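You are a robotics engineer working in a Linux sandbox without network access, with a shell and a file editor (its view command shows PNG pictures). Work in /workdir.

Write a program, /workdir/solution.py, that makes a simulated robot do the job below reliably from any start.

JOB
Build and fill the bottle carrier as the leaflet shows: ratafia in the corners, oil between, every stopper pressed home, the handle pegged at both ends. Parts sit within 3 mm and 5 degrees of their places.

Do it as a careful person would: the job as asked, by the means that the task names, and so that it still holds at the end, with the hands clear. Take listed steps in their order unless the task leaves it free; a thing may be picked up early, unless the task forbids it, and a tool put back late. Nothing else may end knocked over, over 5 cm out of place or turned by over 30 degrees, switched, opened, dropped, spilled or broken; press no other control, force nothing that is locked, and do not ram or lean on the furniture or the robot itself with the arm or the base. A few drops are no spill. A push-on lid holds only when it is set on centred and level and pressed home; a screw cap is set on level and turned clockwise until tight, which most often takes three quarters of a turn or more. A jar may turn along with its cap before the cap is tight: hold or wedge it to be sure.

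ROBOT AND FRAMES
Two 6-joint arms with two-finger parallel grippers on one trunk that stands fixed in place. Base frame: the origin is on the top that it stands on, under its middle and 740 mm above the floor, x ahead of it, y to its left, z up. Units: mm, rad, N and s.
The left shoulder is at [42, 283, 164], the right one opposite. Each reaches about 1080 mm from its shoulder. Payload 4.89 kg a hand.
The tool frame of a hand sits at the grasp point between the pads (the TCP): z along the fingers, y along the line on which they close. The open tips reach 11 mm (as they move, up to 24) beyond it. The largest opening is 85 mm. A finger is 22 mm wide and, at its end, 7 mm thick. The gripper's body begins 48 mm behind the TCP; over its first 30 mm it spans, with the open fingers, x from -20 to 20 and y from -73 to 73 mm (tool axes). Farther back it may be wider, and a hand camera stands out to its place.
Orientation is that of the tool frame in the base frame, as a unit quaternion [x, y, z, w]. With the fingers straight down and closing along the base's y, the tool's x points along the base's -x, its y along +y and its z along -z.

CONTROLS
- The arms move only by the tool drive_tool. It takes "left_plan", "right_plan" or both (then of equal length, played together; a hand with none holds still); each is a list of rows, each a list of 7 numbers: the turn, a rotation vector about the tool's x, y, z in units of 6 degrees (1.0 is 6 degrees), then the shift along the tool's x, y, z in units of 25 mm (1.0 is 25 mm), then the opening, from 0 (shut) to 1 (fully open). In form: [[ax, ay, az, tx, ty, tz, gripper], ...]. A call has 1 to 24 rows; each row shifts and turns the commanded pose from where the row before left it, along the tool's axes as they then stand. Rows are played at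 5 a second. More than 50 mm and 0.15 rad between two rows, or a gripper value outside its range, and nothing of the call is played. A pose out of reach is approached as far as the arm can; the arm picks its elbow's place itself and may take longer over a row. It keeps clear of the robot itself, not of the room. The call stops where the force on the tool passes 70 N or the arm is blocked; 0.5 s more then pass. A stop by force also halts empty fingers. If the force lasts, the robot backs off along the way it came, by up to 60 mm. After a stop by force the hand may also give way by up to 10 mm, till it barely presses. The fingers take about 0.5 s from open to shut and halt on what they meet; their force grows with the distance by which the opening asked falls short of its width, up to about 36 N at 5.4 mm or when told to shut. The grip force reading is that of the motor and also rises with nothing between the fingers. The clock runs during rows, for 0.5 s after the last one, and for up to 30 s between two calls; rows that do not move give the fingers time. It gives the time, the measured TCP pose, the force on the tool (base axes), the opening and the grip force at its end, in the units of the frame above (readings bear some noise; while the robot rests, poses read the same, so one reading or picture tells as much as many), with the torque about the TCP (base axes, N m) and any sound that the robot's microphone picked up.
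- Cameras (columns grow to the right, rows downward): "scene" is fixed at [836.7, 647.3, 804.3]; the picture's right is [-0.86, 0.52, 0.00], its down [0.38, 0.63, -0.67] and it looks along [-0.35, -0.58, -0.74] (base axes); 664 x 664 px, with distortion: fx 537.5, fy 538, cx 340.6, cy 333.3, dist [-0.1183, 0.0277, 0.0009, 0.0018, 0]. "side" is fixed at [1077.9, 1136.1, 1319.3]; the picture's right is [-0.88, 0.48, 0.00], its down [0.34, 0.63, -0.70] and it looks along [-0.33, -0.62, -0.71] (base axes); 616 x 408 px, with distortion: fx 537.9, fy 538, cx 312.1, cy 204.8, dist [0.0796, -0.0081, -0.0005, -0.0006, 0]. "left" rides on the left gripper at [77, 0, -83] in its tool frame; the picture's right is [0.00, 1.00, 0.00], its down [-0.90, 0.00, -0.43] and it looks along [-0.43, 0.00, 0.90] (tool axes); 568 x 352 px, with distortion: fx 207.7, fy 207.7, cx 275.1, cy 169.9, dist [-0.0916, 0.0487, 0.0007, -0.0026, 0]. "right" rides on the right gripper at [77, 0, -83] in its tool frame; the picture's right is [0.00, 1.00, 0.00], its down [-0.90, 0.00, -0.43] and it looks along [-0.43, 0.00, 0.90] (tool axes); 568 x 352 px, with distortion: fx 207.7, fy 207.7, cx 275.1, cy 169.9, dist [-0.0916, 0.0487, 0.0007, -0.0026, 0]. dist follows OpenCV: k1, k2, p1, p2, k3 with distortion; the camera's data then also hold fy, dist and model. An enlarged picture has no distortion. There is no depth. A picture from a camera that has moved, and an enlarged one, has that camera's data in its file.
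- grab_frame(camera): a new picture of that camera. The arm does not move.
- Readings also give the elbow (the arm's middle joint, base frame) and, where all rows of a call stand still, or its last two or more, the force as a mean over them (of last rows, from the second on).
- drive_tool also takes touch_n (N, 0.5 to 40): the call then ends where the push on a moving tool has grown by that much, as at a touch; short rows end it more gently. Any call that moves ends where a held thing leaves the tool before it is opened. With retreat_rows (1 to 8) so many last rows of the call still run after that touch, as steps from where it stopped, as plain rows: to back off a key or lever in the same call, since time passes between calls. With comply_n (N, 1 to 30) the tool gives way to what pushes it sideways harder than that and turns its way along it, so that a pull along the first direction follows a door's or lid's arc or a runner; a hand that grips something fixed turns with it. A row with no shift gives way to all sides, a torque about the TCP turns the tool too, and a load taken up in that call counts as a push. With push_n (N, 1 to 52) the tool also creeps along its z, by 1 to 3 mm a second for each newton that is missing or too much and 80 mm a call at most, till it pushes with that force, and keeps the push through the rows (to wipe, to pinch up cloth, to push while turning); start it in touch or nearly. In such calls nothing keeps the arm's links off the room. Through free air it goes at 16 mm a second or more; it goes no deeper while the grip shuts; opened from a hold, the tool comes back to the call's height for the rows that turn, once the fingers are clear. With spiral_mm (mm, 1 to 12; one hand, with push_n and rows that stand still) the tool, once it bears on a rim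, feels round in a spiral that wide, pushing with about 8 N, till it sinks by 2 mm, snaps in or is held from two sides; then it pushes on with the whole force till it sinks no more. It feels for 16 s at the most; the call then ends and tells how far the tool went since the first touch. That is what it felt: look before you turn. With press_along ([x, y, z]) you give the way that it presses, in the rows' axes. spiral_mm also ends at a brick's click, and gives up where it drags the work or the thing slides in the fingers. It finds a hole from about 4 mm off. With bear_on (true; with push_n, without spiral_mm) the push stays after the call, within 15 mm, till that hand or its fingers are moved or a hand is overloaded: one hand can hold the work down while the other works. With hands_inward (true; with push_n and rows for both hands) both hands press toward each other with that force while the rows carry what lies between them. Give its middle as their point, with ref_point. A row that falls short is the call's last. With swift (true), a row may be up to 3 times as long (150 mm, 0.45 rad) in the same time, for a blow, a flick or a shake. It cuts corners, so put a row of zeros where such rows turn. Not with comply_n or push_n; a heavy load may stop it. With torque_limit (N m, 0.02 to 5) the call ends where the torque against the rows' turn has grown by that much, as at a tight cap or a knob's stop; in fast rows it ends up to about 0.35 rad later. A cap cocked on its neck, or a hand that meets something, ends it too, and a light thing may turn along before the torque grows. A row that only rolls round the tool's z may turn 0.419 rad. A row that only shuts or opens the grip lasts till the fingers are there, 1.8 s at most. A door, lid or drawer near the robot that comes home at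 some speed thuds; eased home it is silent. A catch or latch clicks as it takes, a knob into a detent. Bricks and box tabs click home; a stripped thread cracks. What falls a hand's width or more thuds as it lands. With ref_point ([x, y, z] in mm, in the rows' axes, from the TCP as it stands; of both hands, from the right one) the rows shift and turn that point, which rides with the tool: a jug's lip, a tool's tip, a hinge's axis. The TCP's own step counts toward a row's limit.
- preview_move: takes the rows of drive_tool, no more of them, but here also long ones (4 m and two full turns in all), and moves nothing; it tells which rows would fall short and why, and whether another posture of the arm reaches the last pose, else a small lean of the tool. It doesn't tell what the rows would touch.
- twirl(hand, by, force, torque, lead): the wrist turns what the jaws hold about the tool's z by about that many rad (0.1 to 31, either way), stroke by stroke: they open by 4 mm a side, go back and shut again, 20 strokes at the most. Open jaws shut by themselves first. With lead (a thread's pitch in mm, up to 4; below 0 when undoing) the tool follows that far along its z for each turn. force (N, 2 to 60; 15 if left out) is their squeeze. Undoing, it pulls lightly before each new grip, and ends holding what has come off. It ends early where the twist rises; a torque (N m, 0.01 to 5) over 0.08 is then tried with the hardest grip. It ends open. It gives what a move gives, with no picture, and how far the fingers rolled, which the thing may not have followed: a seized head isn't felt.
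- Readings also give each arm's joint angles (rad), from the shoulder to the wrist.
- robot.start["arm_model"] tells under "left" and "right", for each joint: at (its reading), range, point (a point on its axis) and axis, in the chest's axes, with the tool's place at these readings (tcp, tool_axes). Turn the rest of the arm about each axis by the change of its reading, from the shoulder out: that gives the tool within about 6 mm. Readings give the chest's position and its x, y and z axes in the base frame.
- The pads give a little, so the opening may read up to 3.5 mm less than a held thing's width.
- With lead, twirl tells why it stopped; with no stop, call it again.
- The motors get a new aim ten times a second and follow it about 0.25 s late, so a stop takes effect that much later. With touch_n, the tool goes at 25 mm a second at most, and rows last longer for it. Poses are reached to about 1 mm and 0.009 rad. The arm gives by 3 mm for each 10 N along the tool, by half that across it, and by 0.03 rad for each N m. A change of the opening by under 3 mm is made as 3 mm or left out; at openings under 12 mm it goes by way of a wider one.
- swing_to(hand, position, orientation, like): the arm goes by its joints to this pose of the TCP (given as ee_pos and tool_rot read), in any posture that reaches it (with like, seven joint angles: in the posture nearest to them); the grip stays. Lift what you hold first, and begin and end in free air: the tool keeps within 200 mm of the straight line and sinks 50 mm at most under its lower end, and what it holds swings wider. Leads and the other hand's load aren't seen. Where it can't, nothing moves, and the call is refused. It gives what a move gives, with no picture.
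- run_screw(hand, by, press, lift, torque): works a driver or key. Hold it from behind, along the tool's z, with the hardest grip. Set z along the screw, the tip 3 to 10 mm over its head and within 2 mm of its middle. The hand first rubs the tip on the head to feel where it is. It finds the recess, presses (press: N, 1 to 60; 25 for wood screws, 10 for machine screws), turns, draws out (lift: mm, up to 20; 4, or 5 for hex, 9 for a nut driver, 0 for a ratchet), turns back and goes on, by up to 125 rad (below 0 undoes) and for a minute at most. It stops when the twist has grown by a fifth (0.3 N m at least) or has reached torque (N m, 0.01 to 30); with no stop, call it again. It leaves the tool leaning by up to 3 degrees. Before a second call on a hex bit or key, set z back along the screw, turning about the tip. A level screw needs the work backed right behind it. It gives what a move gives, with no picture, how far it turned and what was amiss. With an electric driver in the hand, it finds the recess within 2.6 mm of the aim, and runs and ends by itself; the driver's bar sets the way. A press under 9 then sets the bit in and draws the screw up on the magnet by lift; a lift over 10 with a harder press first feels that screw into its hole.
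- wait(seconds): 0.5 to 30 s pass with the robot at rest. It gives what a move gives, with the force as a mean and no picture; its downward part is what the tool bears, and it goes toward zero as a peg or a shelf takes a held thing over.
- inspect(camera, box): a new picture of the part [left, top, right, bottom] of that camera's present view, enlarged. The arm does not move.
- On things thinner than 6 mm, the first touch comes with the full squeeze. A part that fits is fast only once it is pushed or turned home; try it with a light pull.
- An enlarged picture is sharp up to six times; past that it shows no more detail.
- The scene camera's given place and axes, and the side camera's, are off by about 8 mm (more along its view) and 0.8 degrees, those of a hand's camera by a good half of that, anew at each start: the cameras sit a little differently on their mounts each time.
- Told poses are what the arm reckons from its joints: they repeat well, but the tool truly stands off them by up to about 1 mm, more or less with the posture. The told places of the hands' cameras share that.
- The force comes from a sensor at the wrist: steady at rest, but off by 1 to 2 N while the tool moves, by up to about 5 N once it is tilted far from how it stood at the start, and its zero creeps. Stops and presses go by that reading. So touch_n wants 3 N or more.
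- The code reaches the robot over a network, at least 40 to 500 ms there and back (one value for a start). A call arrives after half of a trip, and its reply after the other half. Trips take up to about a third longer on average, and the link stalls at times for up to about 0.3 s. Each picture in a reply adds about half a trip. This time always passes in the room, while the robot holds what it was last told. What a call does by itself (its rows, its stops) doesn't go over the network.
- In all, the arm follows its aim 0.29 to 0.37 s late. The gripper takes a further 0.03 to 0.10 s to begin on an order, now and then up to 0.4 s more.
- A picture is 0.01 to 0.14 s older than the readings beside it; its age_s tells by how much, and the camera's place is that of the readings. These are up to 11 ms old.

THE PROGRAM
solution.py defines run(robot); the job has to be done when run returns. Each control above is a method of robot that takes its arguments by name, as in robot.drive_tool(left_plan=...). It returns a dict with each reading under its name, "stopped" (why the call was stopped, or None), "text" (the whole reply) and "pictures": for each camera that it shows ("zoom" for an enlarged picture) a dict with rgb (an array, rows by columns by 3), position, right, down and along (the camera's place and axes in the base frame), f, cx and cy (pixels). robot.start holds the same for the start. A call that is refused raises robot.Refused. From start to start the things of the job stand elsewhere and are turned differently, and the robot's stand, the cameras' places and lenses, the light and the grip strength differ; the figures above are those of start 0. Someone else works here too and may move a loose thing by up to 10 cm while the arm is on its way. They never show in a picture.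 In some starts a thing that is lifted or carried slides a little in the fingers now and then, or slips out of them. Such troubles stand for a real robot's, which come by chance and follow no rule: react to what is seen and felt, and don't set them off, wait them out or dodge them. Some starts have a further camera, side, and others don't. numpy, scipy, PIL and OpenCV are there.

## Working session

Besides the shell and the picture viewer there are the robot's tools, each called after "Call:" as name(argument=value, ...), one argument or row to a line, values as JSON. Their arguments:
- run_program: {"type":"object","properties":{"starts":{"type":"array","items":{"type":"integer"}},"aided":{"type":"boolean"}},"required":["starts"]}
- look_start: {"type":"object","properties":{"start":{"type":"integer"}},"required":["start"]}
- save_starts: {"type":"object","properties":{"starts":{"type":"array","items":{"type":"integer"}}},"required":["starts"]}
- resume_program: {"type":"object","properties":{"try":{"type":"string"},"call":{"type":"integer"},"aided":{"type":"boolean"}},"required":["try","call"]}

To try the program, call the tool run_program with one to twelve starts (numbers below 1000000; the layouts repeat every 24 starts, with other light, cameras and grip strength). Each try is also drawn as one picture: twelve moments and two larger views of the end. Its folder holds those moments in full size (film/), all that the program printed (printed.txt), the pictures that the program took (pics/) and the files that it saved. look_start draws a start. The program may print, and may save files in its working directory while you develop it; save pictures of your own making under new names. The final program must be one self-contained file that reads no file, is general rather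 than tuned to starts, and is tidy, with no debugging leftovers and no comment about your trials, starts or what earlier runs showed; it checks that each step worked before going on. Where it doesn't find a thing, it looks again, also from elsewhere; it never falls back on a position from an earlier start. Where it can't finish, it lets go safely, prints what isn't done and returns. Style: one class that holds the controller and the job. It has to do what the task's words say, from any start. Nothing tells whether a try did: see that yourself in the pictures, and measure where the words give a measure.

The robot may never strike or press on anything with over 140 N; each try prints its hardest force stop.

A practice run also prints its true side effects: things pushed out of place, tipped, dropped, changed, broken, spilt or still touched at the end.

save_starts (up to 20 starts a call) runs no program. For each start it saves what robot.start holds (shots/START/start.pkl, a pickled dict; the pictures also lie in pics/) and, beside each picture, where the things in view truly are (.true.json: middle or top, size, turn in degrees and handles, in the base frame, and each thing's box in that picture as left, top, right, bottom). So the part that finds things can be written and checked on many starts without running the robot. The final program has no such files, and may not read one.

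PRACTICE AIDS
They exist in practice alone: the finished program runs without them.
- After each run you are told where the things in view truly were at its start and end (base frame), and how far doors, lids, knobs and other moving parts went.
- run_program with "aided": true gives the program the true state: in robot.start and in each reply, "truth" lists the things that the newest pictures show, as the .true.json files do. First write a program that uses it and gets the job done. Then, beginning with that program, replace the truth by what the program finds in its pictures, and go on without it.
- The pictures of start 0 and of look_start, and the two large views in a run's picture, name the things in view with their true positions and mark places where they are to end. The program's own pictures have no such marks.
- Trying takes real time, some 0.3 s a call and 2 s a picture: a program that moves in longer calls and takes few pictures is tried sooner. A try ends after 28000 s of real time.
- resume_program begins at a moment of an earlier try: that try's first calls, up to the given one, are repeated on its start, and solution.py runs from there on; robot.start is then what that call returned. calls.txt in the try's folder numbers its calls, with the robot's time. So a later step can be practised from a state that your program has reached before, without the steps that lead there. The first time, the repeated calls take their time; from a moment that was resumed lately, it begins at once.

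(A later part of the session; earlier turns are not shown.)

Call:
run_program(
  starts=[3],
  aided=true,
)

```text
start 3: the program ran to its end; ended at 589 s after 254 calls; force stops 0; side effects: bc stopper2 is still touched; picture: runs/012_start3/film.png
truly, at the start (base frame, mm): wooden bottle carrier middle [438.0, 37.0, 29.0], turned 93.0 degrees; long divider middle [365.0, -185.0, 37.0], turned 83.0 degrees; short divider middle [454.0, -196.0, 37.0], turned 83.0 degrees; short divider middle [410.0, -190.0, 37.0], turned 83.0 degrees; small ratafia bottle middle [584.0, -93.0, 63.0], turned -86.0 degrees; small oil bottle middle [519.0, -201.0, 63.0], turned 101.0 degrees; small ratafia bottle middle [532.0, -291.0, 63.0], turned 94.0 degrees; small ratafia bottle middle [498.0, 220.0, 63.0], turned 105.0 degrees; small oil bottle middle [480.0, 348.0, 63.0], turned 89.0 degrees; small ratafia bottle middle [611.0, 246.0, 63.0], turned 83.0 degrees; carrier handle middle [464.0, 475.0, 100.0], turned 178.0 degrees; handle peg middle [615.0, 45.0, 9.0], turned -90.0 degrees; handle peg middle [559.0, 111.0, 9.0], turned -84.0 degrees; cork stopper middle [368.0, 191.0, 21.0], turned 75.0 degrees; cork stopper middle [381.0, 237.0, 21.0], turned 75.0 degrees; cork stopper middle [393.0, 284.0, 21.0], turned 75.0 degrees
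truly, at the end (base frame, mm): wooden bottle carrier middle [436.0, 38.0, 29.0], turned 92.0 degrees; long divider middle [437.0, 38.0, 31.0], turned 92.0 degrees; short divider middle [437.0, 12.0, 31.0], turned 2.0 degrees; short divider middle [435.0, 65.0, 31.0], turned -178.0 degrees; small ratafia bottle middle [466.0, -15.0, 69.0], turned -143.0 degrees; small oil bottle middle [463.0, 40.0, 69.0], turned 133.0 degrees; small ratafia bottle middle [413.0, -15.0, 69.0], turned 157.0 degrees; small ratafia bottle middle [462.0, 93.0, 69.0], turned 108.0 degrees; small oil bottle middle [411.0, 36.0, 69.0], turned 61.0 degrees; small ratafia bottle middle [409.0, 89.0, 69.0], turned 25.0 degrees; carrier handle middle [464.0, 475.0, 100.0], turned 178.0 degrees; handle peg middle [615.0, 45.0, 9.0], turned -90.0 degrees; handle peg middle [559.0, 111.0, 9.0], turned -84.0 degrees; cork stopper middle [368.0, 191.0, 21.0], turned 75.0 degrees; cork stopper middle [381.0, 237.0, 21.0], turned 75.0 degrees; cork stopper middle [411.0, 36.0, 176.0], turned 107.0 degrees
n work
    self.fill(seat)
    ~~~~~~~~~^^^^^^
  File "solution.py", line 1384, in fill
    {"bottle": self.put_bottle, "cork": self.put_cork, "peg": self.put_peg}.get(seat.kind, self.put_board)(hand, seat, target)
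    ~~~~~~~~~~~~~~~~~~~~~~~~~~~~~~~~~~~~~~~~~~~~~~~~~~~~~~~~~~~~~~~~~~~~~~~~~~~~~~~~~~~~~~~~~~~~~~~~~~~~~~^^^^^^^^^^^^^^^^^^^^
  File "solution.py", line 1345, in put_cork
    raise Trouble("the cork or its bottle was not seen")
<run_path>.Trouble: the cork or its bottle was not seen
```

```bash
cd /workdir; wc -l dev/*.py; tail -60 runs/012_start3/log.txt; ls runs/012_start3
```

```text
   25 dev/lay.py
   44 dev/lib.py
   43 dev/meas.py
    9 dev/mont.py
  206 dev/p1_geom.py
  239 dev/p2_parts.py
  160 dev/p3_vision.py
  173 dev/p4_search.py
  290 dev/p5_core.py
  330 dev/p6_job.py
   47 dev/probe_lib.py
    6 dev/show.py
   27 dev/x_collect.py
   56 dev/x_dev.py
 1655 total
 521.9 #228   settle [-0.9 -0.1 0.1][0.4 -0.3 0.2][0.6 0.6 0.2][-0.6 -0.1 -0.1] [-0.47 0.05 -0.89] [0.09 -0.33 -0.20]
 524.3 #229   drive right {'touch_n': 6} w None -> 42.3 (584.5 -92.9 127.2|-150.2 t0.3) F [-0.3 0.3 0.6]  
 524.3 #229   EXTRA right joints allow a turn about the tool's z of [3.142, -2.793]
 525.7 #230   EXTRA right joints allow a turn about the tool's z of [3.142, -2.793]
 527.1 #231   EXTRA right joints allow a turn about the tool's z of [3.142, -2.793]
 528.4 #232   EXTRA right joints allow a turn about the tool's z of [3.142, -2.793]
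 529.8 #233   EXTRA right joints allow a turn about the tool's z of [3.142, -2.793]
 531.2 #234   EXTRA right joints allow a turn about the tool's z of [3.142, -2.793]
 531.2 #234   settle [-0.7 -0.2 0.2][0.2 -0.4 0.2][0.3 0.7 0.2][-0.8 -0.0 0.3] [0.12 -0.19 -0.68] [-0.44 -0.12 0.38]
 533.0 #235   drive right {} w 0 -> 24.5 (584.2 -92.9 127.5|-149.6 t0.4) F [-0.8 0.3 0.7]  
 533.0 #235   EXTRA left_mean force [-0.11, 1.48, -0.87]
 533.0 #235   EXTRA right_mean force [-0.6, 0.21, 0.58]
 533.0 #235   EXTRA right joints allow a turn about the tool's z of [3.142, -2.793]
 535.4 #236   EXTRA right joints allow a turn about the tool's z of [3.142, -2.793]
 539.0 #237   EXTRA left joints allow a turn about the tool's z of [2.967, -2.967]
 544.3 #238   EXTRA right joints allow a turn about the tool's z of [2.443, -3.491]
 544.3 #240   fit37 carrier [55] sh 0.96 n 318 d [-0.0 -0.1 0.0] [0.0 0.0 -0.3] (436.5 38.4 0.0|92.2 t0.0)
 544.3 #240   fit38 bottle [56] sh 0.63 n 128 d [-0.8 -0.2 -0.0] [0.1 0.4 -0.0] (463.8 -13.0 149.2|2.6 t0.5)
 548.3 #241   EXTRA right joints allow a turn about the tool's z of [1.92, -4.014]
 551.1 #242   EXTRA right joints allow a turn about the tool's z of [1.92, -4.014]
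 551.1 #242   settle  [0.37 0.20 0.16] [-0.00 -0.14 0.03]
 555.6 #243   drive right {'touch_n': 5} w None -> 24.5 (466.1 -14.5 133.7|152.2 t0.6) F [-0.7 0.1 -1.3] stopped in row 17 (right hand): the force on the tool changed by as much as was asked; the 
 555.6 #243   EXTRA right joints allow a turn about the tool's z of [1.92, -4.014]
 555.6 #243   EXTRA stopped in row 17 (right hand) the force on the tool changed by as much as was asked; the commanded pose now lies on the row's line, as far along as the tool got
 555.6 #243   short 0.36
 557.4 #244   drive right {} w 38 -> 38.1 (466.1 -14.5 133.8|152.2 t0.6) F [-0.7 -0.2 0.6]  
 557.4 #244   EXTRA left_mean force [-0.33, 1.3, -0.54]
 557.4 #244   EXTRA right_mean force [-0.77, 0.18, 0.26]
 557.4 #244   EXTRA right joints allow a turn about the tool's z of [1.92, -4.014]
 560.2 #245   EXTRA right joints allow a turn about the tool's z of [1.92, -4.014]
 560.2 #245 PICK left cork (393.1 283.7 6.0|0.0 t0.0) heading -67 cpu 58
 570.2 #246   EXTRA left joints allow a turn about the tool's z of [1.745, -4.189]
 570.2 #247   fit39 cork [57] sh 0.77 n 46 d [-0.1 0.3 0.0] [0.0 0.0 0.0] (393.0 284.0 6.0|0.0 t0.0)
 573.0 #248   EXTRA left joints allow a turn about the tool's z of [1.745, -4.189]
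 573.0 #248   settle  [0.11 -0.20 -0.27] [0.10 -0.06 -0.07]
 575.4 #249   drive left {'touch_n': 6} w None -> 37.6 (393.1 283.7 46.4|112.4 t0.1) F [-0.5 1.3 0.6]  
 575.4 #249   EXTRA left joints allow a turn about the tool's z of [1.745, -4.189]
 575.4 #249   settle  [0.35 0.01 0.03] [0.10 -0.06 -0.07]
 577.1 #250   drive left {} w 0 -> 26.9 (393.0 283.7 46.3|112.4 t0.1) F [-0.3 1.1 0.6]  
 577.1 #250   EXTRA left_mean force [-0.32, 1.25, 0.56]
 577.1 #250   EXTRA right_mean force [-0.7, 0.03, -0.28]
 577.1 #250   EXTRA left joints allow a turn about the tool's z of [1.745, -4.189]
 579.5 #251   EXTRA left joints allow a turn about the tool's z of [1.745, -4.189]
 583.2 #252   EXTRA right joints allow a turn about the tool's z of [2.967, -2.967]
 588.4 #253   EXTRA left joints allow a turn about the tool's z of [2.967, -2.967]
 588.4 #254   fit40 cork [58] sh 0.37 n 28 d [-1.4 -0.1 1.6] [-0.0 -4.3 -0.0] (411.0 36.2 162.9|-35.2 t4.4)
 588.4 #254 Traceback (most recent call last):
  File "solution.py", line 1451, in run
    j.work()
    ~~~~~~^^
  File "solution.py", line 1392, in work
    self.fill(seat)
    ~~~~~~~~~^^^^^^
  File "solution.py", line 1384, in fill
    {"bottle": self.put_bottle, "cork": self.put_cork, "peg": self.put_peg}.get(seat.kind, self.put_board)(hand, seat, target)
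    ~~~~~~~~~~~~~~~~~~~~~~~~~~~~~~~~~~~~~~~~~~~~~~~~~~~~~~~~~~~~~~~~~~~~~~~~~~~~~~~~~~~~~~~~~~~~~~~~~~~~~~^^^^^^^^^^^^^^^^^^^^
  File "solution.py", line 1345, in put_cork
    raise Trouble("the cork or its bottle was not seen")
<run_path>.Trouble: the cork or its bottle was not seen

calls.txt
dev.pkl
film
film.png
log.txt
pics
printed.txt
solution.py
```

```bash
cd /workdir; cat dev/p1_geom.py dev/p2_parts.py
```

```text
"""Builds and fills the bottle carrier: dividers, bottles, stoppers, handle, pegs.

Lengths are in mm, angles in rad, forces in N. A pose is a 4 x 4 matrix.
"""
from types import SimpleNamespace as Bag

import cv2
import numpy as np
from scipy import ndimage, optimize
from scipy.spatial.transform import Rotation

X, Y, Z = np.eye(3)
DEG = np.pi / 180
HANDS = ("left", "right")


# ---------------------------------------------------------------- poses

def shift(x=0.0, y=0.0, z=0.0):
    pose = np.eye(4)
    pose[:3, 3] = x, y, z
    return pose


def turn(rotvec):
    pose = np.eye(4)
    pose[:3, :3] = cv2.Rodrigues(np.asarray(rotvec, float))[0]
    return pose


def nudge(step):
    """The pose of a step [shift, rotation vector]."""
    return shift(*step[:3]) @ turn(step[3:])


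def step_of(pose):
    return np.r_[pose[:3, 3], Rotation.from_matrix(pose[:3, :3]).as_rotvec()]


def inv(pose):
    back = np.eye(4)
    back[:3, :3] = pose[:3, :3].T
    back[:3, 3] = -pose[:3, :3].T @ pose[:3, 3]
    return back


def apply(pose, points):
    return np.asarray(points, float) @ pose[:3, :3].T + pose[:3, 3]


def flat(x, y, yaw=0.0, z=0.0):
    return shift(x, y, z) @ turn(Z * yaw)


def yaw_of(pose):
    return np.arctan2(pose[1, 0], pose[0, 0])


def tilt_of(pose):
    return np.arccos(np.clip(abs(pose[2, 2]), 0, 1))


def wrap(angle, period=2 * np.pi):
    return (angle + period / 2) % period - period / 2


def unit(v):
    return v / np.maximum(np.linalg.norm(v, axis=-1, keepdims=True), 1e-9)


def apart(a, b):
    """The distance of two poses, seen from above."""
    return np.linalg.norm(a[:2, 3] - b[:2, 3])


def hand_pose(point, heading=0.0, lean=0.0):
    """Fingers down at point, the camera facing the heading; lean swings the fingers that way."""
    return flat(point[0], point[1], heading, point[2]) @ turn(Y * (np.pi - lean))


def heading_of(tool):
    return np.arctan2(-tool[0, 1], tool[1, 1])


CAMERA = shift(77, 0, -83) @ turn(Y * -25.5 * DEG) @ turn(Z * np.pi / 2)


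def camera_pose(picture):
    axes = np.array([picture[k] for k in ("right", "down", "along")], float).T
    u, _, vt = np.linalg.svd(axes)
    pose = shift(*picture["position"])
    pose[:3, :3] = u @ vt
    return pose


# ---------------------------------------------------------------- solids

def block(x0, x1, y0, y1, z0, z1):
    """A box: the pose of its middle, its half sizes, and that it is not round."""
    lo, hi = np.array([x0, y0, z0], float), np.array([x1, y1, z1], float)
    return shift(*(lo + hi) / 2), abs(hi - lo) / 2, False


def drum(radius, z0, z1):
    return block(-radius, radius, -radius, radius, z0, z1)[:2] + (True,)


def placed(pose, blocks):
    return [(pose @ frame, half, is_round) for frame, half, is_round in blocks]


def pack(blocks):
    frames, halves, is_round = (np.array(column) for column in zip(*blocks))
    return frames[:, :3, :3], frames[:, :3, 3], halves, is_round


def distance_to(blocks, points):
    """Each point's signed distance to the nearest block."""
    axes, middles, halves, is_round = pack(blocks)
    local = abs((points[None] - middles[:, None]) @ axes)
    local[is_round, :, :2] = np.linalg.norm(local[is_round, :, :2], axis=2, keepdims=True) * [1, 0]
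    out = local - halves[:, None]
    return (np.linalg.norm(np.maximum(out, 0), axis=2) + np.minimum(out.max(axis=2), 0)).min(axis=0)


def hidden(eye, points, blocks):
    """Which of the points lie behind a block."""
    if not blocks or not len(points):
        return np.zeros(len(points), bool)
    axes, middles, halves, is_round = pack(blocks)
    origin = (eye - middles)[:, None] @ axes
    way = unit(points - eye)[None] @ axes
    way[abs(way) < 1e-9] = 1e-9
    a, b = (-halves[:, None] - origin) / way, (halves[:, None] - origin) / way
    enter, leave = np.minimum(a, b), np.maximum(a, b)
    o, w = origin[is_round, :, :2], way[is_round, :, :2]
    nearest = -(o * w).sum(2) / (w * w).sum(2)
    room = halves[is_round, :1] ** 2 - ((o + w * nearest[..., None]) ** 2).sum(2)
    chord = np.sqrt(np.maximum(room, 0) / (w * w).sum(2))
    enter[is_round, :, :2], leave[is_round, :, :2] = (nearest - chord)[..., None], (nearest + chord)[..., None]
    enter, leave = enter.max(axis=2), leave.min(axis=2)
    return ((leave > enter + 0.5) & (leave > 5) & (enter < np.linalg.norm(points - eye, axis=1) - 2)).any(axis=0)


def skin(blocks, pitch):
    """Points all over the blocks' surfaces."""
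    points = []
    for frame, half, is_round in blocks:
        ticks = [np.linspace(-1, 1, int(2 * h / pitch) + 2) for h in half]
        grid = np.stack(np.meshgrid(*ticks), -1).reshape(-1, 3)
        grid = grid[abs(grid).max(axis=1) > 0.999]
        if is_round:
            grid[:, :2] = unit(grid[:, :2]) * abs(grid[:, :2]).max(axis=1, keepdims=True)
        points.append(apply(frame, grid * half))
    return np.vstack(points)


# ---------------------------------------------------------------- edges
# An edge sample is a row: point, direction, the normals of its two faces, and
# whether it shows also where both faces are seen.

def ridge(a, b, normal1, normal2, pitch, sharp=True):
    a, b = np.asarray(a, float), np.asarray(b, float)
    count = max(1, round(np.linalg.norm(b - a) / pitch))
    points = a + (b - a) * ((np.arange(count) + 0.5) / count)[:, None]
    return np.c_[points, np.tile(np.r_[unit(b - a), normal1, normal2, sharp], (count, 1))]


def edges_of(blocks, pitch):
    """The outer edges of blocks that are joined to one body."""
    rows = []
    for frame, half, _ in blocks:
        for along, first, second in ((X, Z, Y), (Y, Z, X), (Z, X, Y)):
            for n1, n2 in ((first * i, second * j) for i in (1, -1) for j in (1, -1)):
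                middle = frame[:3, 3] + (n1 + n2) * half
                n1, n2 = (n2, n1) if n1[2] < 0 else (n1, n2)
                rows.append(ridge(middle - along * half, middle + along * half, n1, n2, pitch, n1[2] > 0))
    rows = np.vstack(rows)
    aside = (rows[:, 6:9] - rows[:, 9:12]) * 0.3
    return rows[(distance_to(blocks, rows[:, :3] + aside) > 0) & (distance_to(blocks, rows[:, :3] - aside) > 0)]


def lathe(profile, pitch, sharp=(), facets=48):
    """The edges of a profile [(radius, z), ...], listed from below, that is turned about z."""
    profile = np.array(profile, float)
    slopes = unit(np.diff(profile, axis=0))
    normals = np.c_[slopes[:, 1], np.zeros(len(slopes)), -slopes[:, 0]]
    points = np.c_[profile[:, 0], np.zeros(len(profile)), profile[:, 1]]
    half = turn(Z * np.pi / facets)[:3, :3]
    rows = [ridge(points[i], points[i + 1], half @ n, half.T @ n, pitch, False)
            for i, n in enumerate(normals) if abs(n[2]) < 0.6]
    rows += [np.r_[points[i], Y, normals[i], normals[i - 1], i in sharp][None] for i in range(1, len(normals))]
    return np.vstack([moved(turn(Z * 2 * np.pi * k / facets), np.vstack(rows)) for k in range(facets)])


def ring(radius, facets=48):
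    """The edge of a hole in a face that looks along z."""
    row = np.r_[X * radius, Y, Z, -X, True][None]
    return np.vstack([moved(turn(Z * 2 * np.pi * k / facets), row) for k in range(facets)])


def moved(pose, edges):
    turned = (edges[:, :12].reshape(-1, 4, 3) @ pose[:3, :3].T).reshape(-1, 12)
    return np.c_[turned[:, :3] + pose[:3, 3], turned[:, 3:], edges[:, 12]]


# ---------------------------------------------------------------- the parts
# Each part's origin is under its middle; a peg's is in the middle of its head.

SIDES = (1, -1)
RIM, FLOOR, CELL = 58.0, 6.0, 53.0
SOCKET_FACE, SOCKET_FLOOR, HOLE_HEIGHT = 99.7, 6.0, 36.2
BOTTLE_HEIGHT, CORK_HEIGHT, SHANK = 125.0, 29.0, 15.0
HANDLE_HEIGHT, BAR_HEIGHT, BAR_RADIUS = 175.0, 163.0, 9.0
PIN_TIP = 30.0
ALONG_X = turn(Y * np.pi / 2)

BRIGHT = (1.0, 0.0, 0.0)
REDDER = (0.7, -1.0, 0.0)


def shape(blocks, edges, tone=None):
    """Tone is the mix of red, green and blue in which the part stands out from what is behind it."""
    return Bag(blocks=blocks, edges=edges, tone=tone, skin=skin(blocks, 12))


def boxy(blocks, pitch, tone=None):
    return shape(blocks, edges_of(blocks, pitch), tone)


def carrier_shape():
    blocks = [block(-85, 85, -58.5, 58.5, 0, FLOOR)]
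    for s in SIDES:
        blocks += [block(-85, 85, s * 50.5, s * 58.5, 0, RIM), block(s * 77, s * 85, -50.5, 50.5, 0, RIM),
                   block(s * 93.6, s * SOCKET_FACE, -18.4, 18.4, 0, RIM)]
        blocks += [block(s * 85, s * 93.6, t * 11.4, t * 18.4, 0, RIM) for t in SIDES]
    edges = edges_of(blocks, 2.5)
    return shape(blocks, edges[edges[:, 2] > 10], BRIGHT)


def divider_shape(half_length, slots, slots_up):
    cuts = [-half_length] + [x + s * 2.9 for x in slots for s in (-1, 1)] + [half_length]
    whole, cut = ((0, 25), (25, 50)) if slots_up else ((25, 50), (0, 25))
    blocks = [block(-half_length, half_length, -2.5, 2.5, *whole)]
    return boxy(blocks + [block(a, b, -2.5, 2.5, *cut) for a, b in zip(cuts[::2], cuts[1::2])], 1.5)


def bottle_shape():
    profile = [(0, 0), (19.5, 0), (21.6, 2.5), (21.6, 70), (20.5, 78), (16.5, 87), (12.2, 94), (11, 99),
               (11, 117), (12.5, 118.5), (12.5, 124.3), (11.8, 125), (0, 125)]
    edges = np.vstack([lathe(profile, 3), moved(shift(z=123.8), ring(8.2))])
    return shape([drum(21.6, 0, 78), drum(18, 78, 90), drum(12.5, 90, BOTTLE_HEIGHT)], edges)


def cork_shape():
    profile = [(0, 0), (7, 0), (8.3, 2.5), (8.3, SHANK), (13.5, SHANK), (13.5, 27.3), (11.8, 29), (0, 29)]
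    return shape([drum(8.3, 0, SHANK), drum(13.5, SHANK, 27.3)], lathe(profile, 2), BRIGHT)


def handle_shape():
    legs = [block(s * 85.3, s * 93.3, -11, 11, 0, HANDLE_HEIGHT) for s in SIDES]
    bar = shift(z=BAR_HEIGHT) @ ALONG_X
    edges = np.vstack([edges_of(legs, 2.5), moved(bar, lathe([(BAR_RADIUS, -83), (BAR_RADIUS, 83)], 4))])
    return shape(legs + placed(bar, [drum(BAR_RADIUS, -85.3, 85.3)]), edges)


def peg_shape():
    """The head is a cube with bevelled edges; the pin points along x."""
    rows = [moved(ALONG_X, lathe([(3.5, 9.5), (3.5, PIN_TIP - 3), (2, PIN_TIP), (0, PIN_TIP)], 1, facets=32))]
    faces = [s * axis for axis in (X, Y, Z) for s in SIDES]
    for face, next_face in ((a, b) for a in faces for b in faces if a @ b == 0):
        middle, along = face * 9 + next_face * 7.8, np.cross(face, next_face) * 7.5
        rows.append(ridge(middle - along, middle + along, face, unit(face + next_face), 1, False))
    return shape([block(-9, 9, -9, 9, -9, 9)] + placed(ALONG_X, [drum(3.5, 9, PIN_TIP)]), np.vstack(rows))


def leaflet_shape():
    """The origin is in the middle of the sheet's foot; it faces along x."""
    slope, sheet = turn(Y * -30 * DEG), [block(-6, 0, -210, 210, 0, 302)]
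    stand = [block(-215, -5, -210, 210, 0, 8), block(-150, -80, -170, 170, 0, 130)]
    return shape(placed(slope, sheet) + stand, moved(slope, edges_of(sheet, 5)), BRIGHT)


SHAPES = {
    "carrier": carrier_shape(),
    "long divider": divider_shape(76.6, (-CELL / 2, CELL / 2), True),
    "short divider": divider_shape(50.1, (0,), False),
    "bottle": bottle_shape(),
    "cork": cork_shape(),
    "handle": handle_shape(),
    "peg": peg_shape(),
    "leaflet": leaflet_shape(),
    "rack": boxy([block(-46, 46, -23, 23, 0, 12), block(-41, 41, -10, 10, 12, 28)], 3),
    "tray": boxy([block(-24, 24, -24, 24, 0, 16)], 3),
    "stand": boxy([block(-105, 105, -32, 32, 0, 12)] + [block(s * 77, s * 103, -19, 19, 12, 35) for s in SIDES], 3),
}


def seats():
    """The places in the carrier, in the leaflet's order."""
    cells = [(x, y) for x in (0, CELL, -CELL) for y in (CELL / 2, -CELL / 2)]
    places = [("long divider", flat(0, 0, 0, FLOOR))]
    places += [("short divider", flat(s * CELL / 2, 0, np.pi / 2, FLOOR)) for s in SIDES]
    places += [("bottle", flat(x, y, 0, FLOOR)) for x, y in cells]
    places += [("cork", flat(x, y, 0, FLOOR + BOTTLE_HEIGHT - SHANK)) for x, y in cells]
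    places += [("handle", flat(0, 0, 0, SOCKET_FLOOR))]
    places += [("peg", flat(s * (SOCKET_FACE + 9), 0, np.pi * (s > 0), HOLE_HEIGHT)) for s in SIDES]
    return [Bag(kind=kind, pose=pose, oil=kind == "bottle" and pose[0, 3] == 0, part=None) for kind, pose in places]


def handling(grasps, thick, opening, hover, turns, loose, held):
    """How a part is taken and put.

    grasps: the tool's poses on it; thick and opening: the jaws' width on it and round it; hover: the
    height of the last look; turns: in how many turns about z it fits its place; loose and held: how
    far (mm, degrees) it may be from where it is expected, on the table and in the fingers.
    """
    scale = np.array([1, 1, 1, DEG, DEG, DEG])
    return Bag(grasps=grasps, thick=thick, opening=opening, hover=hover, loose=loose * scale, held=held * scale,
               turns=[turn(Z * 2 * np.pi * k / turns) for k in range(turns)])


def board_pinches(places):
    return [pose for lean in (0, 15, -15, 28) for x in places for pose in pinches((x, 0, 33), 5, 2, lean * DEG)]


def pinches(tips, thick, count, lean=0.0):
    """Tool poses all round that put the tips of the shut fingers at that point."""
    return [turn(Z * 2 * np.pi * k / count) @ hand_pose(tips, 0, lean) @ shift(z=-tip_reach(thick)) for k in range(count)]


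# ---------------------------------------------------------------- the robot

POST = [drum(54, 0, 50), drum(32, 50, 100), block(-115, 64, -30, 30, 82, 118)] + placed(
    shift(z=110) @ turn(Y * -15 * DEG), [block(-20, 20, -20, 20, 0, 700)])


def tip_reach(width):
    """How far the fingertips stand beyond the TCP."""
    return 24.3 - 57.15 + np.sqrt(57.15 ** 2 - (width / 2 - 6.5) ** 2)


def hand_blocks(width):
    h, t = width / 2, tip_reach(width)
    blocks = [block(-20, 20, -min(78, 63 + width / 5), min(78, 63 + width / 5), -97, min(-48, t - 72)),
              drum(38, -142, -97), block(-57, -30, -25, 25, -126, -80)]
    for s in SIDES:
        blocks += [block(-11, 11, s * h, s * (h + 7), t - 38, t),
                   block(-12.5, 12.5, s * (h + 7), s * (h + 12.5), t - 40, t - 7),
                   block(-15, 15, s * h, s * (h + 34), t - 56, t - 39),
                   block(-19.5, 19.5, s * h * 0.6, s * min(78, h + 44), t - 72, t - 56)]
    return blocks


CAMERA_BODY = [block(38, 98, -19, 19, -126, -81)]


def pad_shape():
    """The edges of the open pads, as their hand's camera sees them."""
    rows = []
    for s in SIDES:
        inner, outer = s * 42.75, s * 49.45
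        rows += [ridge((x, y, -22), (x, y, 6), n1, n2, 0.8)
                 for x, y, n1, n2 in ((-11, inner, -s * Y, -X), (11, inner, -s * Y, X), (11, outer, X, s * Y))]
        rows += [ridge((11, s * 43.8, z), (11, s * 47.6, z), X, Z * np.sign(z), 0.25) for z in (7.95, -26.4)]
        rows.append(ridge((-7, inner, 11.1), (7, inner, 11.1), -s * Y, Z, 0.4))
    return Bag(blocks=[], edges=np.vstack(rows), tone=None)


PADS = pad_shape()


def arm_spheres(model):
    """Spheres round an arm's links at the model's joint readings: link, middle and radius."""
    p, axis = np.array(model["point"], float), np.array(model["axis"], float)
    aside, tool_z = unit(p[1] - p[0]), np.array(model["tool_axes"][2], float)
    elbow, wrist = p[3] + aside * 131, p[6] - tool_z * 100
    links = [(0, p[0] - Z * 120, p[0] + Z * 20, 70), (0, p[0], p[1] + aside * 20, 64), (1, p[1], elbow, 56),
             (3, elbow + aside * 15, p[3], 62), (3, p[3], p[4], 46), (4, p[4] - aside * 10, p[5], 45),
             (4, p[5] - unit(wrist - p[5]) * 15, wrist, 45), (5, wrist - tool_z * 15, p[6], 44)]
    rows = [np.r_[link, a + (b - a) * t, radius] for link, a, b, radius in links
            for t in np.linspace(0, 1, int(np.linalg.norm(b - a) / 30) + 2)]
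    return np.array(rows)


HAND_SPHERES = np.array([[0, 0, -110, 48], [70, 0, -100, 36], [0, 45, -65, 38], [0, -45, -65, 38],
                         [0, 30, -10, 32], [0, -30, -10, 32]], float)


def link_poses(arm, angles):
    """How each link has moved from where the model has it."""
    poses, pose = [], np.eye(4)
    for point, axis, angle in zip(arm.points, arm.axes, angles - arm.at):
        joint = turn(axis * angle)
        joint[:3, 3] = point - joint[:3, :3] @ point
        pose = pose @ joint
        poses.append(pose)
    return np.array(poses)


def follow(arm, angles, goal, unwind=False):
    """The joint angles near the given ones that put the tool at the goal, or None."""
    for _ in range(30 if unwind else 8):
        poses = link_poses(arm, angles)
        tool = poses[-1] @ arm.tool
        error = np.r_[goal[:3, 3] - tool[:3, 3], 200 * cv2.Rodrigues(goal[:3, :3] @ tool[:3, :3].T)[0].ravel()]
        if np.linalg.norm(error) < 1.0:
            angles = np.r_[angles[:-1], wrap(angles[-1])] if unwind else angles
            inside = (angles >= arm.range[:, 0] + 0.05) & (angles <= arm.range[:, 1] - 0.05)
            return angles if np.all(inside | ~arm.axes.any(axis=1)) else None
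        axes = (poses[:, :3, :3] @ arm.axes[..., None])[..., 0]
        points = (poses[:, :3, :3] @ arm.points[..., None])[..., 0] + poses[:, :3, 3]
        slope = np.c_[np.cross(axes, tool[:3, 3] - points), 200 * axes].T
        step = slope.T @ np.linalg.solve(slope @ slope.T + 25 * np.eye(6), error)
        angles = angles + step / max(1.0, abs(step[:-1]).max() / 0.4)
    return None


def line(start, goal, pace=45.0, swing=0.13, laps=0, ease=False):
    """Poses on the straight way to the goal, one for each row; laps picks the way round."""
    spin = wrap(heading_of(goal) - heading_of(start)) + 2 * np.pi * laps
    rest = step_of(inv(start) @ turn(Z * -spin) @ goal)[3:]
    way = goal[:3, 3] - start[:3, 3]
    count = max(1, int(np.ceil(max(np.linalg.norm(way) / pace, (abs(spin) + np.linalg.norm(rest)) / swing))))
    speeds = np.r_[0.25, 0.6, np.ones(count - 1), 0.5, 0.15] if ease else np.ones(count)
    poses = []
    for t in np.cumsum(speeds) / speeds.sum():
        pose = turn(Z * spin * t) @ start @ turn(rest * t)
        pose[:3, 3] = start[:3, 3] + way * t
        poses.append(pose)
    return poses


HANDLING = {
    "carrier": handling(pinches((0, 54.5, 36), 8, 2) + pinches((0, -54.5, 36), 8, 2), 8, 26, 150, 1,
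                        (8, 8, 0, 0, 0, 4), (6, 2, 6, 3, 3, 2)),
    "long divider": handling(board_pinches((0, 49, -49)), 5, 22, 90, 2, (8, 8, 0, 2, 0, 5), (9, 0.7, 9, 1, 8, 1)),
    "short divider": handling(board_pinches((24, -24)), 5, 22, 70, 2, (8, 8, 0, 2, 0, 5), (9, 0.7, 9, 1, 8, 1)),
    "bottle": handling(pinches((0, 0, 104), 25, 12), 25, 42, 70, 12, (8, 8, 0, 0, 0, 0), (6, 0.7, 8, 1, 6, 0)),
    "cork": handling(pinches((0, 0, 16.5), 27, 16), 27, 38, 70, 12, (8, 8, 0, 0, 0, 0), (5, 0.7, 4, 0, 6, 0)),
    "handle": handling(pinches((0, 0, BAR_HEIGHT - 9), 18, 2), 18, 42, 110, 2, (8, 8, 0, 7, 0, 5), (9, 0.7, 6, 6, 5, 1)),
    "peg": handling(pinches((-2.5, 0, -3), 18, 1, 25 * DEG), 18, 32, 60, 1, (8, 8, 0, 0, 0, 25), (4, 0.7, 4, 0, 10, 2)),
}
```

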